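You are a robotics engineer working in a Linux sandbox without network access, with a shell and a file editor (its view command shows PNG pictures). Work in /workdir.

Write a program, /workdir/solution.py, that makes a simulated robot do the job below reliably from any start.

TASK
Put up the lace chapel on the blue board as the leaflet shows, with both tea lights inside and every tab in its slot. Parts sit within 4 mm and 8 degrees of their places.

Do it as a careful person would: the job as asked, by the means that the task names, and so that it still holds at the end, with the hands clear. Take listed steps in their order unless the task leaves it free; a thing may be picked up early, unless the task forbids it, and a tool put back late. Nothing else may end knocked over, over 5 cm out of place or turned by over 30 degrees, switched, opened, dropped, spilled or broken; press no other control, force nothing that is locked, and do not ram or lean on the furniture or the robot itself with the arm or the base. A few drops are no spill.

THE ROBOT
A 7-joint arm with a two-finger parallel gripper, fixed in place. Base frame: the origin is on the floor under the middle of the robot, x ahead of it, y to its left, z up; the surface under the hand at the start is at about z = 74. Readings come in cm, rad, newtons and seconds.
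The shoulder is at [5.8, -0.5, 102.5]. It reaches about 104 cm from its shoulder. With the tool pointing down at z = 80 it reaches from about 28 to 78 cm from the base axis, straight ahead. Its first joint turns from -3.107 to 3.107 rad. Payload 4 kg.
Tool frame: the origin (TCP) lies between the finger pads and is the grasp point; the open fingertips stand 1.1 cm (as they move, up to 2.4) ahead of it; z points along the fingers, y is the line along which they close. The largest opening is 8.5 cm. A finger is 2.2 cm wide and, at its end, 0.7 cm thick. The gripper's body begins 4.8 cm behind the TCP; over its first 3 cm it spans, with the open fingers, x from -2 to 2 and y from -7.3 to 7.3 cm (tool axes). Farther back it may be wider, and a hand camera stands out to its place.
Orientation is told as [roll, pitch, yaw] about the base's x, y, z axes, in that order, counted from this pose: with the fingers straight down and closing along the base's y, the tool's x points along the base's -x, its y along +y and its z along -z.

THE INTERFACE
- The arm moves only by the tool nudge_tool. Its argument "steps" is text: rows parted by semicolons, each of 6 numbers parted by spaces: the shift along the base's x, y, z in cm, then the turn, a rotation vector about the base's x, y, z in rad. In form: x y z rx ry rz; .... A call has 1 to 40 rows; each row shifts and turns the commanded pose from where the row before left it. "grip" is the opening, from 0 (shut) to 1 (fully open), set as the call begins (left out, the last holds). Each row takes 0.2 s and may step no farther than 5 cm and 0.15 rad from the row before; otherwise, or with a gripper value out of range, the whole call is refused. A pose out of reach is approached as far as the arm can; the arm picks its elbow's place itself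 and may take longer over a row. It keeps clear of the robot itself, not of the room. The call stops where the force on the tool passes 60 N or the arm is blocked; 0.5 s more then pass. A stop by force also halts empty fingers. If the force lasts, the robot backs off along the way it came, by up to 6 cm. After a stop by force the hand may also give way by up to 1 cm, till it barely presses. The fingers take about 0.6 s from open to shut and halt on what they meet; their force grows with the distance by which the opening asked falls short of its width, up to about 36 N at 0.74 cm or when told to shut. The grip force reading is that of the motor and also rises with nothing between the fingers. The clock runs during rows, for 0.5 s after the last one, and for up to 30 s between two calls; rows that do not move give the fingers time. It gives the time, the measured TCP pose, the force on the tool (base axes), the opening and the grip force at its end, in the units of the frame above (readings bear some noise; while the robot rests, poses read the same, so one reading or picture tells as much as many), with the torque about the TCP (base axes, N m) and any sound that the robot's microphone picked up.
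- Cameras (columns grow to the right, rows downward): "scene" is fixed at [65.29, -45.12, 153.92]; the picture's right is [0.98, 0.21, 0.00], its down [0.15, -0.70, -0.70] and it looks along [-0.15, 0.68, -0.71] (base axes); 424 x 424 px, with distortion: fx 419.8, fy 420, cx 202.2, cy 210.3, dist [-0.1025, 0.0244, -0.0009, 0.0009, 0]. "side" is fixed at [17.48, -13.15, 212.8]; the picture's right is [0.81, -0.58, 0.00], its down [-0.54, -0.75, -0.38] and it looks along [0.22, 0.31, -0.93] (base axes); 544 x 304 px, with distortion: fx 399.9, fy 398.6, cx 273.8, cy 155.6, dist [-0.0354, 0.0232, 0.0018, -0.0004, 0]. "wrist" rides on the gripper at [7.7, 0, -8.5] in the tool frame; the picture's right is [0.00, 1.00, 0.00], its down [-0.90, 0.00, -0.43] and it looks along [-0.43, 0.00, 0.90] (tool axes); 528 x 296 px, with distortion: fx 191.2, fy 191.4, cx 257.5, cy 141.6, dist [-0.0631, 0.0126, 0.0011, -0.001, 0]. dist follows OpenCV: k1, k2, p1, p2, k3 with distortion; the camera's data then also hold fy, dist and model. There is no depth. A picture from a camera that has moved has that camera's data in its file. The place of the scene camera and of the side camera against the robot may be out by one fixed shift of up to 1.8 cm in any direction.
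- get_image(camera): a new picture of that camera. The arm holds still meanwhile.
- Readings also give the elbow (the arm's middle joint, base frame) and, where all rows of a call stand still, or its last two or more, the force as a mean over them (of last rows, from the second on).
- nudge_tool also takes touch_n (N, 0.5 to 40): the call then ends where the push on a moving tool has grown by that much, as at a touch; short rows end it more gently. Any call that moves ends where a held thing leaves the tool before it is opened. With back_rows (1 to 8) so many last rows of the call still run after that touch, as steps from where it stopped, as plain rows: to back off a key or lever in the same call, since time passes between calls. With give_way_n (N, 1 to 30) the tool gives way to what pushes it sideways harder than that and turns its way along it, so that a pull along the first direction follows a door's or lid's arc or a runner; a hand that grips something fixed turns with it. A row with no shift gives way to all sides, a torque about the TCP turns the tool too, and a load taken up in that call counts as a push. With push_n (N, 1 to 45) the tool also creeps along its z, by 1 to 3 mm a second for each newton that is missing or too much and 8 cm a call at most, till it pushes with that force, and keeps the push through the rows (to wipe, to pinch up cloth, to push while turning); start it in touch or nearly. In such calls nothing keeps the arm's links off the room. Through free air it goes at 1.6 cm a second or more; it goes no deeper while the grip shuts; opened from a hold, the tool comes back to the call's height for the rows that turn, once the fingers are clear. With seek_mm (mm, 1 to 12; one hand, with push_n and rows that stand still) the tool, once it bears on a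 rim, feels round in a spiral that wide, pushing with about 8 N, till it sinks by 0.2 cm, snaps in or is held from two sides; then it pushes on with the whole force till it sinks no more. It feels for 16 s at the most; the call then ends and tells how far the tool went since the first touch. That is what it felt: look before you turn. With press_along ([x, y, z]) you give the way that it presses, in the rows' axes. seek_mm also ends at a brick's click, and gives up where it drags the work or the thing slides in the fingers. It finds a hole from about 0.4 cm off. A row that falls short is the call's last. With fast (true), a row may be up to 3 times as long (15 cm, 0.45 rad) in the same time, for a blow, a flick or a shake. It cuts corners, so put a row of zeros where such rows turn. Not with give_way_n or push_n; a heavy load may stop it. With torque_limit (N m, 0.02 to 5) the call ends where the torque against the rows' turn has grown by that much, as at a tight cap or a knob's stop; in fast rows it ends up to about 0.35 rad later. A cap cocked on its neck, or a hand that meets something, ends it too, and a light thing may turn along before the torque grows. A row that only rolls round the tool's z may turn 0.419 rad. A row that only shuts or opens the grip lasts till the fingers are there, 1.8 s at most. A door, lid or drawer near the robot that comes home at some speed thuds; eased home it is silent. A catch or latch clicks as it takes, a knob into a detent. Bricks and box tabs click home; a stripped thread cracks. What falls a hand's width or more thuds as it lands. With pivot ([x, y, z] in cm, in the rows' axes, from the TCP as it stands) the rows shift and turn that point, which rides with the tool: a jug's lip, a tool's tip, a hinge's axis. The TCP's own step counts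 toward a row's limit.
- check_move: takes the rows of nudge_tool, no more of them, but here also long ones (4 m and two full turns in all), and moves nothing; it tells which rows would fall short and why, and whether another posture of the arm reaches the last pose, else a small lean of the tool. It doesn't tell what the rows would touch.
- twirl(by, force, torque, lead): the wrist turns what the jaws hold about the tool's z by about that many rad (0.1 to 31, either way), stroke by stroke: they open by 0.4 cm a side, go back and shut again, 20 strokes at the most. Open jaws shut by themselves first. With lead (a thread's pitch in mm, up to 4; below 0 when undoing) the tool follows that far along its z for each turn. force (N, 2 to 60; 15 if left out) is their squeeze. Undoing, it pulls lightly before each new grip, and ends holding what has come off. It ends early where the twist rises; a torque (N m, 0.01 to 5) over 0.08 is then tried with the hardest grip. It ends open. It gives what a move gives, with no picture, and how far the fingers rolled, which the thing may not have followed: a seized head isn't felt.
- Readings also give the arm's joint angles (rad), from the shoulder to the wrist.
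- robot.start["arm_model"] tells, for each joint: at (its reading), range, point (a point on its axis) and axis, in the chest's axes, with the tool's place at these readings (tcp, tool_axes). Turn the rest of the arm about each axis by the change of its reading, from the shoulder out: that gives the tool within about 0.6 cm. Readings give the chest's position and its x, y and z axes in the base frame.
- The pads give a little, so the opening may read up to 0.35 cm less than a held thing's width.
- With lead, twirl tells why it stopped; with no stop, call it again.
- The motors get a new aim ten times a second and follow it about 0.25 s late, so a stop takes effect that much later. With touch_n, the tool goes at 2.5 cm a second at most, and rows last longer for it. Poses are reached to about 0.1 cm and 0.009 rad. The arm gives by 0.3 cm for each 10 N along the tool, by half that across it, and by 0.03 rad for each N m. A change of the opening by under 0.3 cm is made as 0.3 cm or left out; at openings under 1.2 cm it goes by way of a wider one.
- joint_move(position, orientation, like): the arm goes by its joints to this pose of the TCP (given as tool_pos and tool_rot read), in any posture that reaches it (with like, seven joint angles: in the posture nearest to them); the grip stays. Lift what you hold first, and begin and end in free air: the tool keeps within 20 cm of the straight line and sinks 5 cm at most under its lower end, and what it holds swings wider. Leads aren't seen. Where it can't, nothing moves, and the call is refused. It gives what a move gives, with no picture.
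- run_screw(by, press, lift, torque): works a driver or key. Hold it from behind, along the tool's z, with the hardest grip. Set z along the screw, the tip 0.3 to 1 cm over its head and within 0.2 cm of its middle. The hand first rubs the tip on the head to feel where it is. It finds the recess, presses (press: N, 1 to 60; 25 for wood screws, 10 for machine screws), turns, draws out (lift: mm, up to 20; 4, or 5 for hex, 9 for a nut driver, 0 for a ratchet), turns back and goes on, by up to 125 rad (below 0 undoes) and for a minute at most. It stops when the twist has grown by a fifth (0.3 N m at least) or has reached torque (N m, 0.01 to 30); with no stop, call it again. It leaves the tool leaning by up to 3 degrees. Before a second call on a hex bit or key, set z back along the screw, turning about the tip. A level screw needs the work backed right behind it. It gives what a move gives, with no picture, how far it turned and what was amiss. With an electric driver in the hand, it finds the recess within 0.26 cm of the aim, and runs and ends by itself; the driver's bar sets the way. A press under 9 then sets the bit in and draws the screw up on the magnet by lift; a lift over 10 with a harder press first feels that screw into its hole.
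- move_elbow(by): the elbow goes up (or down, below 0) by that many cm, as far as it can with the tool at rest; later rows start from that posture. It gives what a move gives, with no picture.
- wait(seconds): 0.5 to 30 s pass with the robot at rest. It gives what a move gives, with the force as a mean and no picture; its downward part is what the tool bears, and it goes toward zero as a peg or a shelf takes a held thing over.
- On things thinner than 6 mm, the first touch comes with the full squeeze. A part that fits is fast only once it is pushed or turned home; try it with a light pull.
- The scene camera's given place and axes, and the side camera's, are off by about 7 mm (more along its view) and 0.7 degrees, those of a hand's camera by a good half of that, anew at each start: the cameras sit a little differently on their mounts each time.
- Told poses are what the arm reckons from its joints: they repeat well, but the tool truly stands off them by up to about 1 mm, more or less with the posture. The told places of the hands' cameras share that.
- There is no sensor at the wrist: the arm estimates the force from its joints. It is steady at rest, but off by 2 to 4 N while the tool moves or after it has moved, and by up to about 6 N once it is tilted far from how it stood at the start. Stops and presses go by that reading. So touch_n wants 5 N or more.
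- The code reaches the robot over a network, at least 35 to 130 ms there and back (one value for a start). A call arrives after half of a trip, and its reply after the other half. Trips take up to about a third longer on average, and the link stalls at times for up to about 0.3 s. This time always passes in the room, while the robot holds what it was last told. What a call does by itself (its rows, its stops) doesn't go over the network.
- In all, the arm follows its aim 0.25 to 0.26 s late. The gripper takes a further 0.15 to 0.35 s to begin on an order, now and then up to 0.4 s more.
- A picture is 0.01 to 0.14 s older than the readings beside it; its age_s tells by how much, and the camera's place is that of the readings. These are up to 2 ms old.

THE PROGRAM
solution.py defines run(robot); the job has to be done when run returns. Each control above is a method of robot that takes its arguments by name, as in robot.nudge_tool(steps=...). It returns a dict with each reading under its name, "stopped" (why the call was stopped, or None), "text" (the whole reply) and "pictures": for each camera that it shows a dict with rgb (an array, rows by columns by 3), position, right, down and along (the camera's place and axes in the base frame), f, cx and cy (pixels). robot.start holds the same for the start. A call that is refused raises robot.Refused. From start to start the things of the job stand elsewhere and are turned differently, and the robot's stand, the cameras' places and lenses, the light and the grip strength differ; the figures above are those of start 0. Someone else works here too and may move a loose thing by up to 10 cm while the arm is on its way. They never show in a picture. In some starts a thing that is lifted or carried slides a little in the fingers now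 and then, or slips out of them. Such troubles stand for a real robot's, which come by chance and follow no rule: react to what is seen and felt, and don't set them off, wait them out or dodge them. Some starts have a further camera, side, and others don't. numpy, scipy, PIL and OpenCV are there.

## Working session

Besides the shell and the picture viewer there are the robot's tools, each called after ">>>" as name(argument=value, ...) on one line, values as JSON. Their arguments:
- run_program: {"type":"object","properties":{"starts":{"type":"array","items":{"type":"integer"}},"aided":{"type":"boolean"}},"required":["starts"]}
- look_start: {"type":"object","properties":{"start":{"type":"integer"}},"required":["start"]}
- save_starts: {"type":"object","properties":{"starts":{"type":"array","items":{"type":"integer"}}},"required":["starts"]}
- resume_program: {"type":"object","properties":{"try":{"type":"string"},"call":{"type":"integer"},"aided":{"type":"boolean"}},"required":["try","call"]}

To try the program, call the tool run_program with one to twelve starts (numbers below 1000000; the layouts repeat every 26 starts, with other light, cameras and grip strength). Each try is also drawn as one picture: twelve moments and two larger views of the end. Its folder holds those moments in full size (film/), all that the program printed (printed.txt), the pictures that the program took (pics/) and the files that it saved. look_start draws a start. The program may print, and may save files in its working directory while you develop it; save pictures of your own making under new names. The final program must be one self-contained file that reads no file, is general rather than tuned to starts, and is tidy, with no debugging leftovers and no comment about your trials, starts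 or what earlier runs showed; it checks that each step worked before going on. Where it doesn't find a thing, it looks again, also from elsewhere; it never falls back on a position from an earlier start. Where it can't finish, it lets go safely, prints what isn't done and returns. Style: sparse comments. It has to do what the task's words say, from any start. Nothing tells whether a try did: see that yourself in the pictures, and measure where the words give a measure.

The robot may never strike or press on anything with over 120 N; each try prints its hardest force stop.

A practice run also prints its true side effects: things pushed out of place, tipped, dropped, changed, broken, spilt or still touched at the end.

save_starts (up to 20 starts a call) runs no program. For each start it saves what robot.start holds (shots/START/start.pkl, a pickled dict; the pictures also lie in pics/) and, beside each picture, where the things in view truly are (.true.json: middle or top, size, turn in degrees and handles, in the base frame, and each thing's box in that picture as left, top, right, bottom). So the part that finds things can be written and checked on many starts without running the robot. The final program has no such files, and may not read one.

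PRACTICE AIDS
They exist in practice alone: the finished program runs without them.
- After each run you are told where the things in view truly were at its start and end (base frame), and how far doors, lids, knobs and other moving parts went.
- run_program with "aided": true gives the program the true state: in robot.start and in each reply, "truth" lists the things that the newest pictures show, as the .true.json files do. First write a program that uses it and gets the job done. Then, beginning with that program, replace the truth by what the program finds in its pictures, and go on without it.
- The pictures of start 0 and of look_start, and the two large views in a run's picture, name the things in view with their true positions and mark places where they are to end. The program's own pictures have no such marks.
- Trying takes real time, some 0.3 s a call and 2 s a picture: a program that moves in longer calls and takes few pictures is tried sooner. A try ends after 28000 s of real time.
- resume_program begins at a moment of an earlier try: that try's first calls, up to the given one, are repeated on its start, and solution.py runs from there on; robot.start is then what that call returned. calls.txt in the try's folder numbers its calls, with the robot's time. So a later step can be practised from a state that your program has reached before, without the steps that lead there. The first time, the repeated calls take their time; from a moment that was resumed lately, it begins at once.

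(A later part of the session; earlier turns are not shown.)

```bash
cd /workdir; sed -n 420,840p src/40_job.py
```

```text
            mark_evidence(views, kind, self.things)

    def mark_area(self):
        """Notes the stretch of table on which the things of the job stand."""
        near = [thing for thing in self.things
                if thing.kind != 'leaflet' or norm(thing.pose[:3, 3] - self.board.pose[:3, 3]) < 40]
        points = clouds(near)[:, :2]
        self.area = points[ConvexHull(points).vertices]

    def look_round(self, stations):
        views = []
        self.arm.follow(column(self.arm.aim, TABLE + 38), opening=0)
        for station in stations:
            with suppress(self.arm.robot.Refused):
                self.arm.unwind(overview(*station))
                views.append(self.arm.look())
        return views

    def look_at(self, point, count, distance=26):
        views = []
        for station in viewpoints(point, clouds(self.things), count, distance):
            with suppress(Trouble):
                self.go_over(station)
                views.append(self.arm.look())
        return views

    def identify(self, views, known=()):
        """Finds everything in the views; gives the kinds that are missing."""
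        self.things = [*known] + [Thing('leaflet', T) for score, T in detect(views, 'leaflet', (45, 0), 90, 4)
                                  if score > 0.38 and unit(T[:2, 3]) @ T[:2, 1] > 0.4]
        missing = []
        for kind, count, least in WANTED[len(known):]:
            found = detect(views, kind, (40, 0), 85, count + 4)
            trace(kind, [(round(score, 2), xyt(T).tolist()) for score, T in found if self.vacant(T[:3, 3])][:count + 1])
            found = [T for score, T in found if score > least and self.vacant(T[:3, 3]) and norm(T[:2, 3]) < 105]
            missing += [kind] * (len(found) < count)
            self.things += [Thing(kind, refine(views, kind, T).pose) for T in found[:count]]
        self.board = next((thing for thing in self.things if thing.kind == 'board'), None)
        self.things += [Thing(seat.kind, np.eye(4), seat) for rack in self.things if rack is not self.board
                        for seat in rack.seats]
        trace([(t.kind, xyt(t.pose).tolist()) for t in self.things if not t.base])
        return missing

    def inspect(self, rack, views):
        """Settles a rack's place, and which end is which, from close by."""
        near = self.look_at(rack.pose[:3, 3] + 4 * Z, 4, 32)
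        for view in near:
            view.hide([carry(thing.pose, hull(thing.kind)) for thing in self.things if thing.kind in ('roof', 'spire')])
        score, T = detect(near or views, rack.kind, rack.pose[:2, 3], 12)[0]
        fit = refine(near or views, rack.kind, T)
        trace('inspect', rack.kind, round(score, 2), xyt(inv(rack.pose) @ T), xyt(fit.pose), np.round(fit[1:], 2))
        rack.local = fit.pose

    def vacant(self, point, but=None):
        for thing in self.things:
            if thing is not but and not thing.base:
                local, body = carry(inv(thing.pose), point)[:2], cloud(thing.kind)[:, :2]
                if (local > body.min(0) - 1).all() and (local < body.max(0) + 1).all():
                    return False
        return True

    def calibrate(self):
        """Measures the camera's mount against the board; tells whether that worked."""
        views, board, points = [], self.board, clouds(self.things)
        stations = [(0, 24, 0), (0, 11, -2.1), (0, 11, -1), (-7, 16, -0.5), (0, 11, 0), (7, 16, 0.5), (0, 11, 1),
                    (0, 11, 2.1)]
        for x, height, spin in stations:
            spot = carry(board.pose, [x, 0, height])
            T = shift(spot) @ turn((np.arctan2(spot[1], spot[0] - SHOULDER[0]) + PI + spin) * Z) @ DOWN
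            T = next((U for U in column(T, TABLE + 36) if clearance(U, 1.3, points)[0] > 2.5), None)
            if T is not None:
                path = swing(self.arm.aim, T, self.arm.angles[4:]) + [T]
                self.arm.follow(path if clearance(path, 1.3, points).min() > 2.5 else self.go_over(T))
                self.arm.lift_elbow()
                views.append(self.arm.look())
        T = detect(views, 'board', board.pose[:2, 3], 12)[0][1]
        fits = [calibrate(views, U, self.empty_slots(board)) for U in T @ symmetries('board')]
        share, mount, board.local = max(fits, key=lambda fit: fit[0])
        trace('mount', gap(np.eye(4), mount).round(4), xyt(board.pose), 'shares', [round(float(f[0]), 2) for f in fits], len(views))
        if share > 0.55:
            self.arm.mount = mount
        return share > 0.55

    def sight(self, thing, views, focus=None, support=0):
        """Updates a thing's pose from the views, also if it has been moved; tells whether it was seen."""
        kind, slots, old = thing.kind, self.empty_slots(thing), thing.pose
        screens = [carry(other.pose, hull(other.kind)) for other in self.things if other is not thing
                   and other.kind in (HEIGHT if kind in PLATES else ('roof', 'spire'))]
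        if self.held:
            body = hull(self.held.kind)
            screens.append(carry(self.arm.pose @ self.hold, np.r_[body, body - 1.5 * Z]))
        for view in views:
            view.hide(screens)
        fit = refine(views, kind, old, slots, focus, (0.35, 0.25), 0.3)
        trace('sight', kind, 'n %d support %.1f share %.2f' % fit[1:], xyt(fit.pose), 'moved', xyt(inv(old) @ fit.pose))
        if fit.share < 0.65 or fit.count < 10:
            guesses = [old] + [min(T @ symmetries(kind), key=lambda U: norm(gap(old, U)[3:]))
                               for score, T in detect(views, kind, old[:2, 3], 12, 3, old[2, 3])
                               if score > 0.2 and (kind in PLATES or thing.base or self.vacant(T[:3, 3], thing))]
            others = [refine(views, kind, T, slots, focus) for T in guesses]
            trace('   others', [(xyt(f.pose).tolist(), np.round(f[1:], 2).tolist()) for f in others])
            fit = max([fit] + [other for other in others if other.support > 2.5 and other.count > fit.count + 3],
                      key=lambda option: option.count * option.share)
        if fit.share < 0.5 / len(views) ** 0.2 or fit.count < 10 or fit.support < support - 0.01:
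            return False
        thing.local = inv(thing.base.pose) @ fit.pose if thing.base else fit.pose
        return True

    def locate(self, thing):
        """Finds a thing from where the hand is, or else from elsewhere."""
        if self.sight(thing, [self.arm.look()]):
            return
        here, points, views = self.arm.aim, clouds(self.things), []
        stations = [here @ shift(side * 9 * Y) for side in (1, -1)] + viewpoints(thing.pose[:3, 3], points, 5, 38)
        for station in stations:
            if strain(station) < 0 and self.room_along([station], points) > 2.5:
                trace('ELSEWHERE')
                self.go_over(station)
                views = views[-3:] * (not self.held) + [self.arm.look()]
                if self.sight(thing, views, support=2.5):
                    return
        thing.astray = thing.kind not in PLATES
        raise Trouble(f'the {thing.kind} is not to be seen')

    def reach(self, thing, local, above, opening=None):
        """Brings the hand over a pose that rides on a thing, which may be moved meanwhile; gives the way down."""
        for _ in range(4):
            goal = thing.pose @ local
            hover = self.go_over(goal, above, opening)[0]
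            self.locate(thing)
            if away(goal, thing.pose @ local) < 1.5:
                if away(hover, self.arm.aim) > 1:
                    hover = self.go_over(thing.pose @ local, above)[0]
                return column(thing.pose @ local, hover[2, 3])[::-1]
            trace('MOVED', thing.kind, gap(goal, thing.pose @ local).round(2))
            if not self.held:
                break
        raise Trouble(f'the {thing.kind} was moved')

    def pick(self, part, grip):
        arm, root = self.arm, part.root if part.kind in PANELS else part
        down = self.reach(root, inv(root.pose) @ part.pose @ grip.pose, 9, grip.opening)
        hover = HEIGHT[part.kind] - grip.pose[2, 3] + 3.8
        self.descend(down, hover)
        seen = self.sight(root, [arm.look()], (inv(root.pose) @ part.pose)[:3, 3])
        goal = part.pose @ grip.pose
        if away(goal, down[-1]) > 1 or root is part and not seen:
            raise Trouble(f'the {root.kind} was moved')
        self.seize(part, grip, column(goal, goal[2, 3] + hover)[::-1])

    def seize(self, part, grip, way):
        """Shuts the fingers on a part at the end of the way, and lifts it."""
        arm = self.arm
        arm.follow(way[:1])
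        part.astray = True
        blocked = arm.follow(way[1:], touch=8) and away(way[-1], arm.pose) > 0.3
        scooped = not np.allclose(grip.onset, np.eye(4))
        if not blocked:
            arm.grip(grip.width - 0.35 if part.kind in PANELS and grip.width > THICK else 0)
        if not blocked and scooped:
            trace('jam', arm.opening, arm.force)
            way = [shift(gap(way[-1] @ inv(grip.pose), part.pose)[:3] + 1.5 * Z) @ way[-1]]
            arm.follow(way, pace=0.6, free=False)
        trace('gripped', arm.opening, gap(way[-1], arm.pose).round(3), arm.force, 'q', arm.angles)
        if not -0.15 - 0.25 * (part.kind not in (*PANELS, 'roof')) < arm.opening - grip.width < 0.15 + 0.08 * grip.width:
            arm.grip(grip.opening)
            arm.follow(way[:1], pace=1.5)
            raise Trouble(f'the fingers did not get the {part.kind}')
        if part.kind in ('roof', 'spire') and not grip.run:
            self.sight(part, [arm.look()])
        slack = gap(np.eye(4), inv(arm.pose) @ part.pose @ grip.pose @ grip.onset) * (not scooped)
        self.hold = moved(np.eye(4), slack * (1 if part.kind == 'spire' else [1, 0, 1, 0, 1, 0])) @ inv(grip.pose)
        self.held, self.grip, arm.load_width = part, grip, grip.width
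        self.things.remove(part)
        arm.follow([raised(arm.aim, 2.5)], pace=0.6, free=False)
        hook(self)

    def lower(self, goal, point, free, beyond):
        """Lowers the held part till it bears, with care from `free` over the goal on; gives the height that is left."""
        arm = self.arm
        if arm.follow([raised(goal, free)], pace=0.3, touch=5):
            arm.follow([raised(arm.aim, 0.4)])
        return arm.press(goal, point, beyond)

    def insert(self, seat, twist):
        """Puts the held panel's tab into a slot, feeling round for it if need be."""
        arm, plate = self.arm, seat.base

        def tool(along=0.0, across=0.0, height=0.0):
            return seat.pose @ shift([along, across, height]) @ twist @ inv(self.hold)

        foot, spots = (self.hold @ inv(twist))[:3, 3], offsets(self.grip)
        aside = 0.35 + abs(np.array(spots)[:, 1]).max()
        self.descend(self.reach(plate, inv(plate.pose) @ tool(0, 0, TAB), 5), 4)
        self.sight(plate, [arm.look()], seat.local[:3, 3])
        arm.follow([tool(0, 0, TAB + 4)])
        left = self.lower(tool(), foot, TAB + 0.45, 0.35)
        trace('TRY', seat.kind, 0, 0, 'left %.2f' % left)
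        for i, (along, across) in enumerate(spots):
            if left < 0.7:
                break
            if i % 6 == 0:
                # The deck beside the slot tells how far the panel has slid in the fingers.
                arm.follow([raised(arm.aim, TAB + 0.7)], pace=0.5, free=False)
                self.sight(plate, [arm.look()], seat.local[:3, 3])
                arm.follow([tool(0, aside, left + TAB + 0.4)])
                slid = arm.press(tool(0, aside, TAB), foot, 1.0)
                trace('SLID %.2f' % slid)
                self.hold = inv(tool(0, 0, slid)) @ seat.pose @ twist
            arm.follow([raised(arm.aim, tool(0, 0, TAB + 0.3)[2, 3] - arm.aim[2, 3])], pace=0.5, free=False)
            arm.follow([tool(along, across, TAB + 0.45)], free=False)
            left = arm.press(tool(along, across), foot)
            trace('TRY', seat.kind, round(along, 2), round(across, 2), 'left %.2f' % left)
        if left >= 0.7:
            raise Trouble(f'the {seat.kind} does not go into its slot')

    def set_down(self, place, twist):
        arm, plate = self.arm, place.base
        if plate:
            self.descend(self.reach(plate, place.local @ twist @ inv(self.hold), 6), 3)
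            self.sight(plate, [arm.look()], place.local[:3, 3])
        else:
            self.descend(self.go_over(place.pose @ twist @ inv(self.hold), 6), 3)
        goal = place.pose @ twist @ inv(self.hold)
        arm.follow([raised(goal, 3)])
        self.lower(goal, self.hold[:3, 3], *((1.3, 0.2) if self.held.kind in PANELS else (0.7, 1.5)))
        trace('SET', place.kind, 'left %.2f' % (arm.pose[2, 3] - goal[2, 3]))

    def let_go(self, pose):
        """Opens the fingers and draws them clear; the part is taken to be at this pose."""
        arm, part, grip = self.arm, self.held, self.grip
        part.base, part.local, self.held, arm.load_width = None, pose, None, 0
        self.things.append(part)
        with suppress(Trouble):
            arm.follow([raised(arm.aim, max(0, arm.pose[2, 3] - arm.aim[2, 3]))], free=False)
        with suppress(Trouble):
            arm.grip(loosened(grip.width, grip.opening))
            clear = arm.aim @ shift(-grip.run * Z)
            arm.follow(column(clear, clear[2, 3] + 6 - grip.run), pace=1.5)

    def put(self, place, twist):
        """Takes the held part to a place; it counts as seated there once that has been felt or seen."""
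        part = self.held
        (self.insert if place.kind in PANELS else self.set_down)(place, twist)
        self.let_go(place.pose @ twist)
        if part.kind not in PANELS and not self.grip.run:
            views = [self.arm.look()]
            self.sight(self.board, views, place.local[:3, 3])
            if not self.sight(part, views):
                return
        part.astray = bool(self.grip.run) or not self.settle(part)

    def settle(self, part):
        """Notes the seat that a part is in, if any; tells whether it stands as the usual grasps expect it."""
        kind, T = part.kind, part.pose
        for seat in free_seats(self.things, [kind]):
            twist, error = seat_error(seat, T)
            if norm(error[:3]) < 2: trace('CHECK', kind, error[:3].round(2), np.degrees(error[3:]).round(1))
            if norm(error[:3]) < 0.3 and norm(error[3:]) < (0.05 if kind in PANELS else 0.09):
                part.base, part.local = seat, twist if kind in PANELS else inv(seat.pose) @ T
                return True
        if kind in PANELS or T[2, 2] < 0.95 or abs(T[2, 3] - TABLE) > 0.3:
            return False
        part.local = flat(*T[:2, 3], np.arctan2(T[1, 0], T[0, 0]), TABLE)
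        return True

    def search_for(self, part):
        """Finds a part anew, however it may lie; a faint sighting counts once other views bear it out."""
        kind, views, sightings = part.kind, [], []
        part.base, part.local = None, part.pose
        others = [thing for thing in self.things if thing is not part]
        start = centre = carry(part.pose, middle(kind))
        for distance, stations in zip((26, 31, 23, 28, 34), OVERVIEWS * 3):
            views = views[-8:] + self.look_at(centre, 8, distance) or self.look_round(stations)
            for thing in others:
                if not thing.base and thing.kind in (*PLATES, 'roof', 'spire') and norm(thing.pose[:3, 3] - centre) < 25:
                    self.sight(thing, views, support=5)
            keep(self, part, views, centre, [part.pose] + sightings)
            score, T = find_fallen(views, self.first_views, kind, others, centre, 18, [part.pose] + sightings)
            trace('FOUND %.2f' % score, repr((kind, T.round(3).tolist())))
            if score > 1.1 or score > 0.7 and any(apart(kind, T, other) < 1 for other in sightings):
                part.local = grounded(kind, T, others)
                if norm((carry(T, middle(kind)) - centre)[:2]) < 8:
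                    return
            elif score <= 0.7:
                T, views = find_fallen(self.look_round(stations), self.first_views, kind, others, start, 50)[1], []
            sightings += [T] * bool(views)
            centre = carry(T, middle(kind))
        raise Trouble(f'the {kind} is not to be found')

    def bare_spot(self):
        """The roomiest place on the table that is in easy reach."""
        grid = np.array([(x, y, TABLE) for x in range(0, 90, 2) for y in range(-80, 80, 2)])
        room = np.minimum(KDTree(clouds(self.things)[:, :2]).query(grid[:, :2])[0], -outside(self.area, grid[:, :2]))
        ease = room.clip(None, 9) - 0.15 * abs(norm((grid - SHOULDER)[:, :2], axis=1) - 50)
        return shift(grid[ease.argmax()])

    def rests(self, kind, things):
        """Where a part can be left, each place with the cost of ending there."""
        rests = [(seat, 0 if seat.base is self.board else 4) for seat in free_seats(self.things, [kind])]
        if kind in PANELS:
            return rests + [(place, np.inf) for place in overhangs(kind, things)]
        spot = self.bare_spot()
        for tilt, value in TABLE_RESTS[kind]:
            T = raised(turn(tilt * X), -carry(turn(tilt * X), cloud(kind))[:, 2].min())
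            rests += [(Thing('table', spot @ turn(yaw * Z) @ T), value) for yaw in np.arange(8) * PI / 4]
        return rests

    def slide(self, part, stroke):
        arm = self.arm
        self.descend(self.go_over(stroke[0], 5, 0), 3)
        if lies_flat(part):
            height = self.lower(stroke[0], tip_length(0) * Z, 0.8, 0.5)
            if height < 1:
                arm.follow([raised(T, height - 0.15) for T in stroke], pace=0.5, touch=12, free=False)
        elif not arm.follow(stroke[:1], touch=6) or away(stroke[0], arm.pose) < 0.3:
            arm.follow(stroke[1:], touch=6)
        trace('slid', gap(stroke[-1], arm.pose).round(2), arm.force)
        arm.follow(column(arm.aim, arm.aim[2, 3] + 5), pace=1.5)

    def rescue(self, part, shunned, limit):
        """Takes a stray part one move nearer to a seat, unless that costs more than the limit."""
        arm = self.arm
        self.search_for(part)
        part.astray = not self.settle(part)
        if not part.astray:
            return True
        save(self)
        others = [thing for thing in self.things if thing is not part]
        grip, place, twist = plan_rescue(part, self.rests(part.kind, others), others, shunned)
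        cost, *stroke = plan_slide(part, others, self.area, shunned) if grip.cost > 50 else [np.inf]
        if min(grip.cost, cost + 25) > limit:
            return False
        if cost + 25 < grip.cost:
            trace('PUSH', cost, lies_flat(part), gap(stroke[0], stroke[-1]).round(2), stroke[0][:3, 2].round(2))
            shunned.append(stroke[-1])
            self.slide(part, stroke)
            return True
        shunned.append(part.pose @ grip.pose)
        goal = part.pose @ grip.pose @ grip.onset
        way = [goal @ shift(-grip.run * Z), goal]
        self.descend(self.go_over(way[0], 3, grip.opening), 0)
        self.seize(part, grip, way)
        snap(self.arm, 'lifted')
        self.put(place, twist)
        return True

    def give_up_load(self, dropped):
        """Empties the hand after a mishap: a part that is still held goes back to where it was taken."""
        arm, part = self.arm, self.held
        if not dropped:
            with suppress(Trouble):
                goal = part.pose @ inv(self.hold)
                self.descend(self.go_over(goal, 6), 4)
                self.lower(goal, self.hold[:3, 3], TAB + 0.45, 0.35)
        T = arm.pose @ self.hold
        self.let_go(raised(T, min(0, TABLE + DECK - carry(T, hull(part.kind))[:, 2].min())))

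    def transfer(self, parts, limit):
        """Takes one of the parts from where it stands ready to the board, unless that costs more than the limit."""
        kinds = {part.kind for part in parts}
        seats = [seat for seat in self.board.seats if seat.kind in kinds and not self.occupant(seat)]
        part, grip, seat, twist = plan(parts, seats, [thing for thing in self.things if thing not in parts])
        trace('==', part.kind, xyt(part.pose), 'to', xyt(seat.local), 'grasp', grip.pose[:3, 3].round(1), 'lean %.0f cost %.1f' % (np.degrees(np.arccos(min(1, -grip.pose[2, 2]))), grip.cost))
        if grip.cost > limit:
            return False
        self.pick(part, grip)
        self.put(seat, twist)
        return True

    def complete(self, kinds):
        """Does one step of the leaflet: stray parts first, easy moves before cramped ones."""
        shunned, mishaps = [], 0
        for _ in range(30):
            strays = [thing for thing in self.things if thing.astray]
            ready = [thing for thing in self.things
                     if thing.kind in kinds and thing.root is not self.board and not thing.astray]
            if not strays and not ready:
                return
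            save(self)
            try:
                if not any(any(self.rescue(part, shunned, limit) for part in strays)
                           or ready and self.transfer(ready, limit - 25 if strays else np.inf) for limit in (60, 150)):
                    break
            except Trouble as trouble:
                trace('TROUBLE', trouble, xyt(self.arm.pose), self.arm.pose[2, 3])
                if self.held:
                    self.give_up_load(isinstance(trouble, Dropped))
                mishaps += 1
                if mishaps == 10:
                    raise
        raise Trouble(f'the hand cannot get the {(strays + ready)[0].kind} to its place')

    def build(self):
        for kinds in STEPS:
            self.complete(kinds)

    def finish(self):
        """Empties the hand, takes it clear and tells what is not done."""
        with suppress(Trouble, self.arm.robot.Refused):
            if self.held:
                self.give_up_load(False)
            self.arm.follow(column(self.arm.aim, TABLE + 34))
        snap(self.arm, 'end')
        done = [thing.kind for thing in self.things if thing.root is self.board and not thing.astray]
        left = Counter(kind for kind, *_ in SEATS['board']) - Counter(done)
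        print('Not in place: ' + ', '.join(f'{n} x {kind}' for kind, n in left.items()) if left else 'The chapel is up.')


def run(robot):
    job = Job(robot)
    try:
        job.survey()
        job.build()
    except (Trouble, robot.Refused) as trouble:
        print('Stopped:', trouble)
    job.finish()
```

```bash
cd /workdir; cat src/20_vision.py; cat src/30_arm.py
```

```text
# ---------------------------------------------------------------- seeing

FINGER_TINT = (1.04, 1, 0.96)


def ramp(value, low, high):
    return np.clip((value - low) / (high - low), 0, 1)


def grown(mask, size=3):
    return cv2.dilate(mask, np.ones((size, size), np.uint8))


def balanced(rgb, fingers):
    """The picture, scaled so that the commonest grey reads 1; the black fingers tell its tint roughly."""
    smooth = cv2.blur(rgb, (5, 5))
    black = smooth[fingers & (smooth.mean(-1) < 50)].sum(0) + 1
    pixels = smooth[::3, ::3].reshape(-1, 3)
    pixels = pixels[pixels.mean(1) >= min(55, pixels.mean())]
    tints, level = pixels / (pixels.mean(1, keepdims=True) + 1e-3), pixels.mean() + 1
    tint = 1 + 0.65 * (black / black.mean() - FINGER_TINT)
    for radius in (0.14, 0.1, 0.07, 0.05):
        near = norm(tints - tint, axis=1) < radius
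        if near.sum() > 200:
            tint, level = np.median(tints[near], 0), np.median(pixels[near].mean(1))
    return (rgb / tint / level).astype(np.float32)


class View:
    def __init__(self, picture, opening, mount):
        self.lens = picture
        self.told = shift(picture['position'])
        axes = np.array([picture['right'], picture['down'], picture['along']], float).T
        self.told[:3, :3] = Rotation.from_matrix(axes).as_matrix()
        self.pose = self.told @ mount
        tool = self.told @ inv(LENS)
        fingers = [carry(tool, body * [1, side, 1]) for body in finger_solids(opening) for side in (1, -1)]
        self.hidden = self.fingers = grown(self.draw(fingers), 9) > 0
        self.decks = self.draw([])
        r, g, b = np.moveaxis(balanced(np.asarray(picture['rgb'], np.float32), self.fingers), -1, 0)
        total = r + g + b + 0.1
        light, warm, rosy = total / 3, (r - b) / total, (r - g) / total
        yellow = ramp(warm, 0.07, 0.11) * ramp(rosy, 0.01, 0.03) * ramp(rosy, 0.2, 0.15)
        plain = ramp(abs(rosy), 0.05, 0.035) * ramp(warm, -0.06, -0.04)
        self.layers = {
            'r': r, 'g': g, 'b': b, 'light': light,
            'blue': ramp(warm, -0.05, -0.09), 'red': ramp(rosy - 2 * abs(g - b) / total, 0.04, 0.25),
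            'green': ramp(rosy, -0.06, -0.12) * ramp((g - b) / total, 0.04, 0.1),
            'yellow': yellow, 'gold': yellow * ramp(warm, 0.21, 0.27),
            'pale': plain * ramp(warm, 0.13, 0.1) * ramp(light, 1.15, 1.55),
            'grey': plain * ramp(warm, 0.06, 0.03) * ramp(light, 1.45, 1.2) * ramp(light, 0.35, 0.5)}
        self.layers['red'] = cv2.morphologyEx(self.layers['red'], cv2.MORPH_CLOSE, np.ones((5, 5), np.uint8))

    def hide(self, bodies):
        self.hidden = self.fingers | (grown(self.draw(bodies)) > 0)

    def sunk(self, points):
        """Which of the points lie behind one of the decks that have been marked in this view."""
        low = points[..., 2] < TABLE + DECK - 0.1
        low[low] = self.read(self.decks, points[low]) > 0.5
        return low

    def project(self, points):
        local = (points - self.pose[:3, 3]) @ self.pose[:3, :3]
        x, y = np.moveaxis(np.clip(local[..., :2] / np.maximum(local[..., 2:], 1e-3), -3, 3), -1, 0)
        lens = self.lens
        k1, k2, p1, p2, k3 = lens.get('dist', [0] * 5)
        rr = np.minimum(x * x + y * y, 4)
        gain = 1 + rr * (k1 + rr * (k2 + rr * k3))
        return np.stack([(x * gain + 2 * p1 * x * y + p2 * (rr + 2 * x * x)) * lens['f'] + lens['cx'],
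                         (y * gain + p1 * (rr + 2 * y * y) + 2 * p2 * x * y) * lens.get('fy', lens['f']) + lens['cy']], -1)

    def draw(self, bodies):
        mask = np.zeros(np.shape(self.lens['rgb'])[:2], np.uint8)
        for body in bodies:
            cv2.fillConvexPoly(mask, cv2.convexHull(np.rint(self.project(body) * 8).astype(np.int32)), 1, shift=3)
        return mask

    def read(self, layer, points):
        """A layer's values where these points show; nan outside the picture and behind the fingers."""
        uv = self.project(points)
        image = np.where(self.hidden, np.nan, self.layers[layer]) if isinstance(layer, str) else layer.astype(float)
        return ndimage.map_coordinates(image, [uv[..., 1], uv[..., 0]], order=1, cval=np.nan)


@lru_cache(None)
def template(kind):
    """Groups of (layer, weight, points) that tell how a thing looks."""
    if kind in PLATES:
        x, y = PLATES[kind]
        colour = 'blue' if kind == 'board' else 'yellow'
        ring = [dotted(rectangle(x + d, y + d, DECK), 2.5)[0] for d in (-0.6, -2.5, 1.2)]
        groups = [(colour, 0.7, ring[0]), (colour, 0.3, ring[1]), (colour, -0.7, ring[2])]
        for name, layer, z in (('fence', 'gold', 3.2), ('fir', 'green', 4.5)):
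            spots = [(sx, d, z) for k, sx, _, _ in SEATS[kind] if k == name and kind != 'board' for d in (-0.7, 0.7)]
            if spots:
                groups += [(layer, 0.3, np.array(spots)), (layer, -0.3, np.array(spots) * [-1, 1, 1])]
        return groups
    if kind == 'leaflet':
        def frame(x, y):
            return on_leaflet(np.array([(a * x, b * y, 0) for a, b in product(np.linspace(-1, 1, 9), repeat=2)
                                        if max(abs(a), abs(b)) == 1]))
        return [('pale', 1, frame(19.8, 14.2)), ('pale', -0.7, frame(22, 16.4))]
    if kind == 'tea light':
        return [('pale', 0.7, circle(1.25, 1.8, 8)), ('pale', -0.7, circle(2.9, 1.8, 12)),
                ('grey', 0.3, circle(3.2, 1.8, 12))]
    if kind == 'roof':
        inner = np.r_[dotted(rectangle(5.9, 4.3, 0.6), 3)[0], dotted(rectangle(5.9, 0.9, 4), 4)[0]]
        outer = np.r_[dotted(rectangle(7.3, 5.6, 0.6), 3)[0], rectangle(7.3, 3, 4)]
    else:
        inner = np.r_[dotted(rectangle(2.9, 2.9, 0.6), 2)[0], rectangle(1.2, 1.2, 4)]
        outer = np.r_[dotted(rectangle(4.2, 4.2, 0.6), 2)[0], dotted(rectangle(3.3, 3.3, 4), 3.3)[0]]
    return [('red', 1, inner), ('red', -0.8, outer)]


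def search(views, groups, centre, span, cell, yaws, z=TABLE):
    """Matches a template all over a square; gives the best score, its yaw and the place of every cell."""
    pad = int(max(norm(points[:, :2], axis=1).max() for _, _, points in groups) / cell) + 2
    n = int(span / cell)
    grid = np.stack(np.meshgrid(*[np.arange(-n - pad, n + pad + 1) * cell] * 2, [0.0], indexing='ij'), -1)[:, :, 0]
    grid = grid + [centre[0], centre[1], z]

    @lru_cache(None)
    def plane(layer, height):
        values = np.array([view.read(layer, grid + height * Z) for view in views])
        mean = (np.nansum(values, 0) + 0.003) / (np.isfinite(values).sum(0) + 0.01)
        return mean.astype(np.float32)

    scores = np.zeros((len(yaws), 2 * n + 1, 2 * n + 1), np.float32)
    for score, yaw in zip(scores, yaws):
        for layer, weight, points in groups:
            cells = np.rint(carry(turn(yaw * Z), points)[:, :2] / cell).astype(int) + pad
            score += weight / len(points) * sum(plane(layer, round(height, 1))[i:i + 2 * n + 1, j:j + 2 * n + 1]
                                                for (i, j), height in zip(cells, points[:, 2]))
    return scores.max(0), np.asarray(yaws)[scores.argmax(0)], grid[pad:-pad, pad:-pad]


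def detect(views, kind, centre, span, count=1, z=TABLE):
    """The best few (score, pose) of a kind of thing in a square."""
    period = {'tea light': 0.01, 'spire': PI / 2, 'roof': PI, 'board': PI}.get(kind, 2 * PI)
    cell = 0.5 if kind in ('tea light', 'spire') else 1
    scores, yaws, grid = search(views, template(kind), centre, span, cell, np.arange(0, period, 0.07), z)
    found = []
    for _ in range(count):
        best = np.unravel_index(scores.argmax(), scores.shape)
        scores[norm(grid - grid[best], axis=-1) < (30 if kind == 'leaflet' else 3)] = -1
        fine, yaw, place = search(views, template(kind), grid[best], 1.5, cell / 3,
                                  yaws[best] + np.linspace(-0.06, 0.06, 7), z)
        best = np.unravel_index(fine.argmax(), fine.shape)
        found.append((float(fine[best]), flat(*place[best][:2], yaw[best], z)))
    return sorted(found, key=lambda item: -item[0])


class Marks:
    """Points of a thing's edges, and the rays along which one view saw them."""

    def __init__(self, view, points, tangents, seen, visible, good, weight=1.0):
        good = good & visible
        self.view, self.points, self.tangents, self.expected = view, points[good], tangents[good], tangents[visible]
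        self.rays = unit(carry(inv(view.pose), seen[good]))
        self.weights = np.full(good.sum(), weight)

    def misfit(self, T, camera=None):
        camera = inv(T) @ (self.view.pose if camera is None else camera)
        normals = unit(np.cross(self.rays @ camera[:3, :3].T, self.tangents))
        return ((self.points - camera[:3, 3]) * normals).sum(1)


def profiles(view, layer, points, tangents, across, offsets, length=0.3):
    grid = (points[:, None, None] + across[:, None, None] * offsets[:, None, None]
            + tangents[:, None, None] * np.linspace(-length, length, 5)[:, None])
    return view.read(layer, grid).mean(-1)


def edge_marks(view, T, points, tangents, across, reach, layer, gate, weight=1.0):
    """Finds where a layer falls most steeply on the way out across each edge point."""
    spots, along, across = carry(T, points), tangents @ T[:3, :3].T, across @ T[:3, :3].T
    offsets = np.arange(-reach - 0.3, reach + 0.31, 0.04)
    values = profiles(view, layer, spots, along, across, offsets, 0.2)
    whole = np.isfinite(values).all(1)
    values = np.nan_to_num(values)
    fall = -ndimage.gaussian_filter1d(values, 1.5, order=1, mode='nearest')
    rows, k = np.arange(len(points)), fall[:, 7:-7].argmax(1) + 7
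    before, peak, after = fall[rows, k - 1], fall[rows, k], fall[rows, k + 1]
    offset = offsets[k] + 0.02 * np.clip((after - before) / (2 * peak - before - after + 1e-9), -1, 1)
    seen = spots + across * offset[:, None]
    good = ((peak >= np.maximum(before, after)) & (values[rows, k + 6] < 0.85 * values[rows, k - 6])
            & (view.read(view.layers[gate], seen - 0.35 * across) > 0.5))
    return Marks(view, points, tangents, seen, whole, good, weight)


def slot_marks(view, T, seats, reach, layer='b', gate='blue'):
    """Finds the middle lines of a plate's empty slots."""
    lines = [dotted(carry(seat.local, [(side * PANELS[seat.kind][0][0], 0, TAB) for side in (-1, 1)]), 0.6, False, 0.5)
             for seat in seats]
    points, tangents = map(np.concatenate, zip(*lines))
    spots, along = carry(T, points), tangents @ T[:3, :3].T
    across = np.cross(along, Z)
    offsets = np.linspace(-reach - 0.3, reach + 0.3, 45)
    values = profiles(view, layer, spots, along, across, offsets)
    dark = np.nan_to_num(1 - values / (np.linspace(values[:, :3].mean(1), values[:, -3:].mean(1), 45).T + 1e-6))
    depth = dark.max(1)
    weights = np.clip(dark - 0.3 * depth[:, None], 1e-9, None)
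    seen = spots + across * (weights @ offsets / weights.sum(1))[:, None]
    sides = profiles(view, gate, spots, along, across, offsets[[0, -1]])
    return Marks(view, points, tangents, seen, np.isfinite(values).all(1), (depth > 0.25) & (sides > 0.5).all(1))


def slot_end_marks(view, T, seats, reach, layer, gate):
    points = np.array([carry(seat.local, (side * (PANELS[seat.kind][0][0] + PLAY), 0, TAB))
                       for seat in seats for side in (-1, 1)])
    inward = np.array([-side * seat.local[:3, 0] for seat in seats for side in (-1, 1)])
    return edge_marks(view, T, points, np.cross(Z, inward), inward, reach, layer, gate)


def silhouette(view, T, kind):
    """Points of a part's silhouette, with the direction along it and the way out at each."""
    bodies = pieces(kind)
    hulls = [body[cv2.convexHull(view.project(carry(T, body)).astype(np.float32), returnPoints=False)[:, 0]]
             for body in bodies]
    points, tangents = map(np.concatenate, zip(*[dotted(corners, 0.6, trim=0.3) for corners in hulls]))
    across = unit(np.cross(tangents, points - (inv(T) @ view.pose)[:3, 3]))
    rim = view.read(view.draw([carry(T, body) for body in bodies]), carry(T, points + 0.3 * across)) < 0.5
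    return points[rim], tangents[rim], across[rim]


def find_marks(view, kind, T, reach, slots=()):
    if kind in ('roof', 'spire'):
        return [edge_marks(view, T, *silhouette(view, T, kind), reach, 'red', 'red')]
    if kind in PANELS or kind == 'tea light' and T[2, 2] < 0.98:
        return [rim_marks(view, T, kind, reach)]
    if kind == 'tea light':
        outward = circle(1, 0, 32)
        return [edge_marks(view, T, circle(1.8, 1.8, 32), np.cross(Z, outward), outward, reach, 'r', 'light')]
    points, tangents = dotted(rectangle(*PLATES[kind], DECK), 0.7, trim=0.6)
    colours = ('b', 'blue') if kind == 'board' else ('r', 'yellow')
    marks = [edge_marks(view, T, points, tangents, np.cross(tangents, Z), reach, *colours, 0.3)]
    return marks + [find(view, T, slots, min(reach, 0.6), *colours) for find in (slot_marks, slot_end_marks) if slots]


def spread(tangents):
    return tangents[:, :2].T @ tangents[:, :2]


Fit = namedtuple('Fit', 'pose count support share')
LEVEL, ANY = (0, 1, 5), range(6)  # the ways in which a pose may change


def refine(views, kind, T, slots=(), focus=None, reaches=(0.9, 0.5, 0.25), prior=0.01, free=LEVEL):
    """Fits a thing's pose to its edges. Tells how many edge points agree, how many of them
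    in the least sure direction, and what share that is of those in sight."""
    free = np.eye(6)[[i for i in free if (kind, i) != ('tea light', 5)]]
    x, stiffness = np.zeros(len(free)), prior * np.diag(free @ np.repeat([1, 150 if kind in PLATES else 5], 3))

    def pose(x):
        return T @ moved(np.eye(4), x @ free)

    def misfit(x):
        U = pose(x)
        return np.concatenate([m.misfit(U) for m in marks])

    for reach in reaches:
        marks = [m for view in views for m in find_marks(view, kind, pose(x), reach, slots)]
        weights = np.concatenate([m.weights if focus is None else m.weights / (1 + norm(m.points - focus, axis=1) / 6)
                                  for m in marks])
        for scale in np.geomspace(reach, reach / 4, 5):
            error = misfit(x)
            trust = weights / np.sqrt(1 + (error / scale) ** 4)
            slope = np.array([(misfit(x + 1e-4 * e) - error) / 1e-4 * trust for e in np.eye(len(x))])
            x -= np.linalg.solve(slope @ slope.T + stiffness, slope @ (error * trust) + stiffness @ x)
    agree = np.concatenate([m.tangents for m in marks])[abs(misfit(x)) < 0.6 * reach]
    expected = spread(np.concatenate([m.expected for m in marks]))
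    share = eigvalsh(spread(agree) + np.eye(2), expected + np.eye(2))[0]
    return Fit(pose(x), len(agree), eigvalsh(spread(agree))[0], share)


def calibrate(views, T, slots):
    """Fits the camera's error on its mount, and the board's pose, to views of the board's slots.
    Also tells what share of the slots' points agree with the result."""
    x = np.zeros(9)

    def mount(x):
        return shift(x[3:6]) @ turn(x[6:])

    for reaches in ((1.5, 0.9, 0.5, 0.25), (0.5, 0.25), (0.25,)):
        marks = []
        for view in views:
            view.pose = view.told @ mount(x)
            seen = refine([view], 'board', T @ flat(*x[:3]), slots, reaches=reaches, free=(0, 1, 2, 5)).pose
            marks += find_marks(view, 'board', seen, 0.25, slots)[1:]
        fit = least_squares(lambda x: np.concatenate([m.misfit(T @ flat(*x[:3]), m.view.told @ mount(x)) for m in marks]
                                                     + [x[3:6] / 20, x[6:] * 2]), x, loss='soft_l1', f_scale=0.03)
        x = fit.x
    return (abs(fit.fun) < 0.05).sum() / (50 + sum(len(m.expected) for m in marks)), mount(x), T @ flat(*x[:3])


# ---------------------------------------------------------------- moving

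class Arm:
    def __init__(self, robot):
        self.robot, self.mount, self.load_width = robot, np.eye(4), 0
        self.take(robot.start)
        self.aim = self.pose

    def take(self, reply):
        self.pose = shift(reply['tool_pos']) @ turn(Rotation.from_euler('xyz', reply['tool_rot']).as_rotvec()) @ DOWN
        self.force, self.opening = np.array(reply['force'], float), reply['grip_width']
        self.angles = np.array(reply['joint angles'])

    def look(self):
        return View(self.robot.get_image(camera='wrist')['pictures']['wrist'], self.opening, self.mount)

    def unwind(self, T):
        """Goes to a pose by the joints, so that the elbow ends up."""
        orientation = Rotation.from_matrix((T @ DOWN)[:3, :3]).as_euler('xyz')
        self.take(self.robot.joint_move(position=T[:3, 3].tolist(), orientation=orientation.tolist(),
                                        like=np.insert(joints(T)[0], 2, 0).tolist()))
        self.aim = self.pose

    def lift_elbow(self):
        if abs(self.angles[2]) > 0.5:
            self.take(self.robot.move_elbow(by=30))
            self.aim = self.pose

    def follow(self, path, pace=4.5, opening=None, touch=None, free=True):
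        """Moves through the poses, by at most `pace` a row; tells whether a touch ended the move."""
        rows = []
        for A, B in zip([self.aim] + path, path):
            step = gap(A, B)
            count = max(1, int(np.ceil(max(norm(step[:3]) / pace, norm(step[3:]) / 0.14))))
            rows += [step / count] * count
        options = {} if opening is None else {'grip': opening / 8.5}
        if touch:
            options['touch_n'] = touch
        for chunk in np.array_split(rows, (len(rows) + 39) // 40):
            steps = '; '.join(' '.join(f'{v:.5f}' for v in row) for row in chunk)
            reply = self.robot.nudge_tool(steps=steps, **options)
            self.take(reply)
            self.aim, reason = reduce(moved, chunk, self.aim), reply['stopped']
            if 'out of reach' in reply['text'] and away(self.aim, self.pose) > (2.5 if free and not touch else 0.3):
                reason = reason or 'a pose was out of reach'
            if self.load_width and self.opening < 0.4 * self.load_width:
                reason = 'the part left the tool'
            if reason:
                self.aim = self.pose
                if 'left the tool' in reason and not self.load_width:
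                    return self.follow(path, pace, opening, touch, free)
                if 'as was asked' in reason:
                    return True
                raise (Dropped if 'left the tool' in reason else Trouble)(reason.split(';')[0])
        error = gap(path[-1], self.pose)
        self.aim = moved(path[-1], error * (0 if not free else 1 if norm(error[:3]) > 0.5 else 0.2))
        return False

    def grip(self, opening):
        self.follow([self.aim] * 3, opening=opening, free=False)

    def steer(self, goal, point):
        """The aim that brings a point of the tool over its place at `goal`, allowing for the arm's present error."""
        error = carry(self.aim, point) - carry(self.pose, point)
        return shift(np.clip(error, -0.12, 0.12) * [0.8, 0.8, 0]) @ goal

    def press(self, goal, point, beyond=0.35):
        """Sinks in small steps till something bears the tool; gives the height that is left over the goal."""
        rest, height = self.force[2], self.aim[2, 3] - goal[2, 3]
        while height > -beyond:
            height -= 0.2
            self.follow([self.steer(raised(goal, height), point)], free=False)
            lag, push = self.pose[2, 3] - self.aim[2, 3], self.force[2] - rest
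            trace('   h %.2f lag %.2f push %.1f err' % (height, lag, push), np.round(carry(self.pose, point) - carry(goal, point), 2)[:2])
            if push > 8 or (push > 3 and lag > 0.2) or lag > 0.35:
                break
        return self.pose[2, 3] - goal[2, 3]
```

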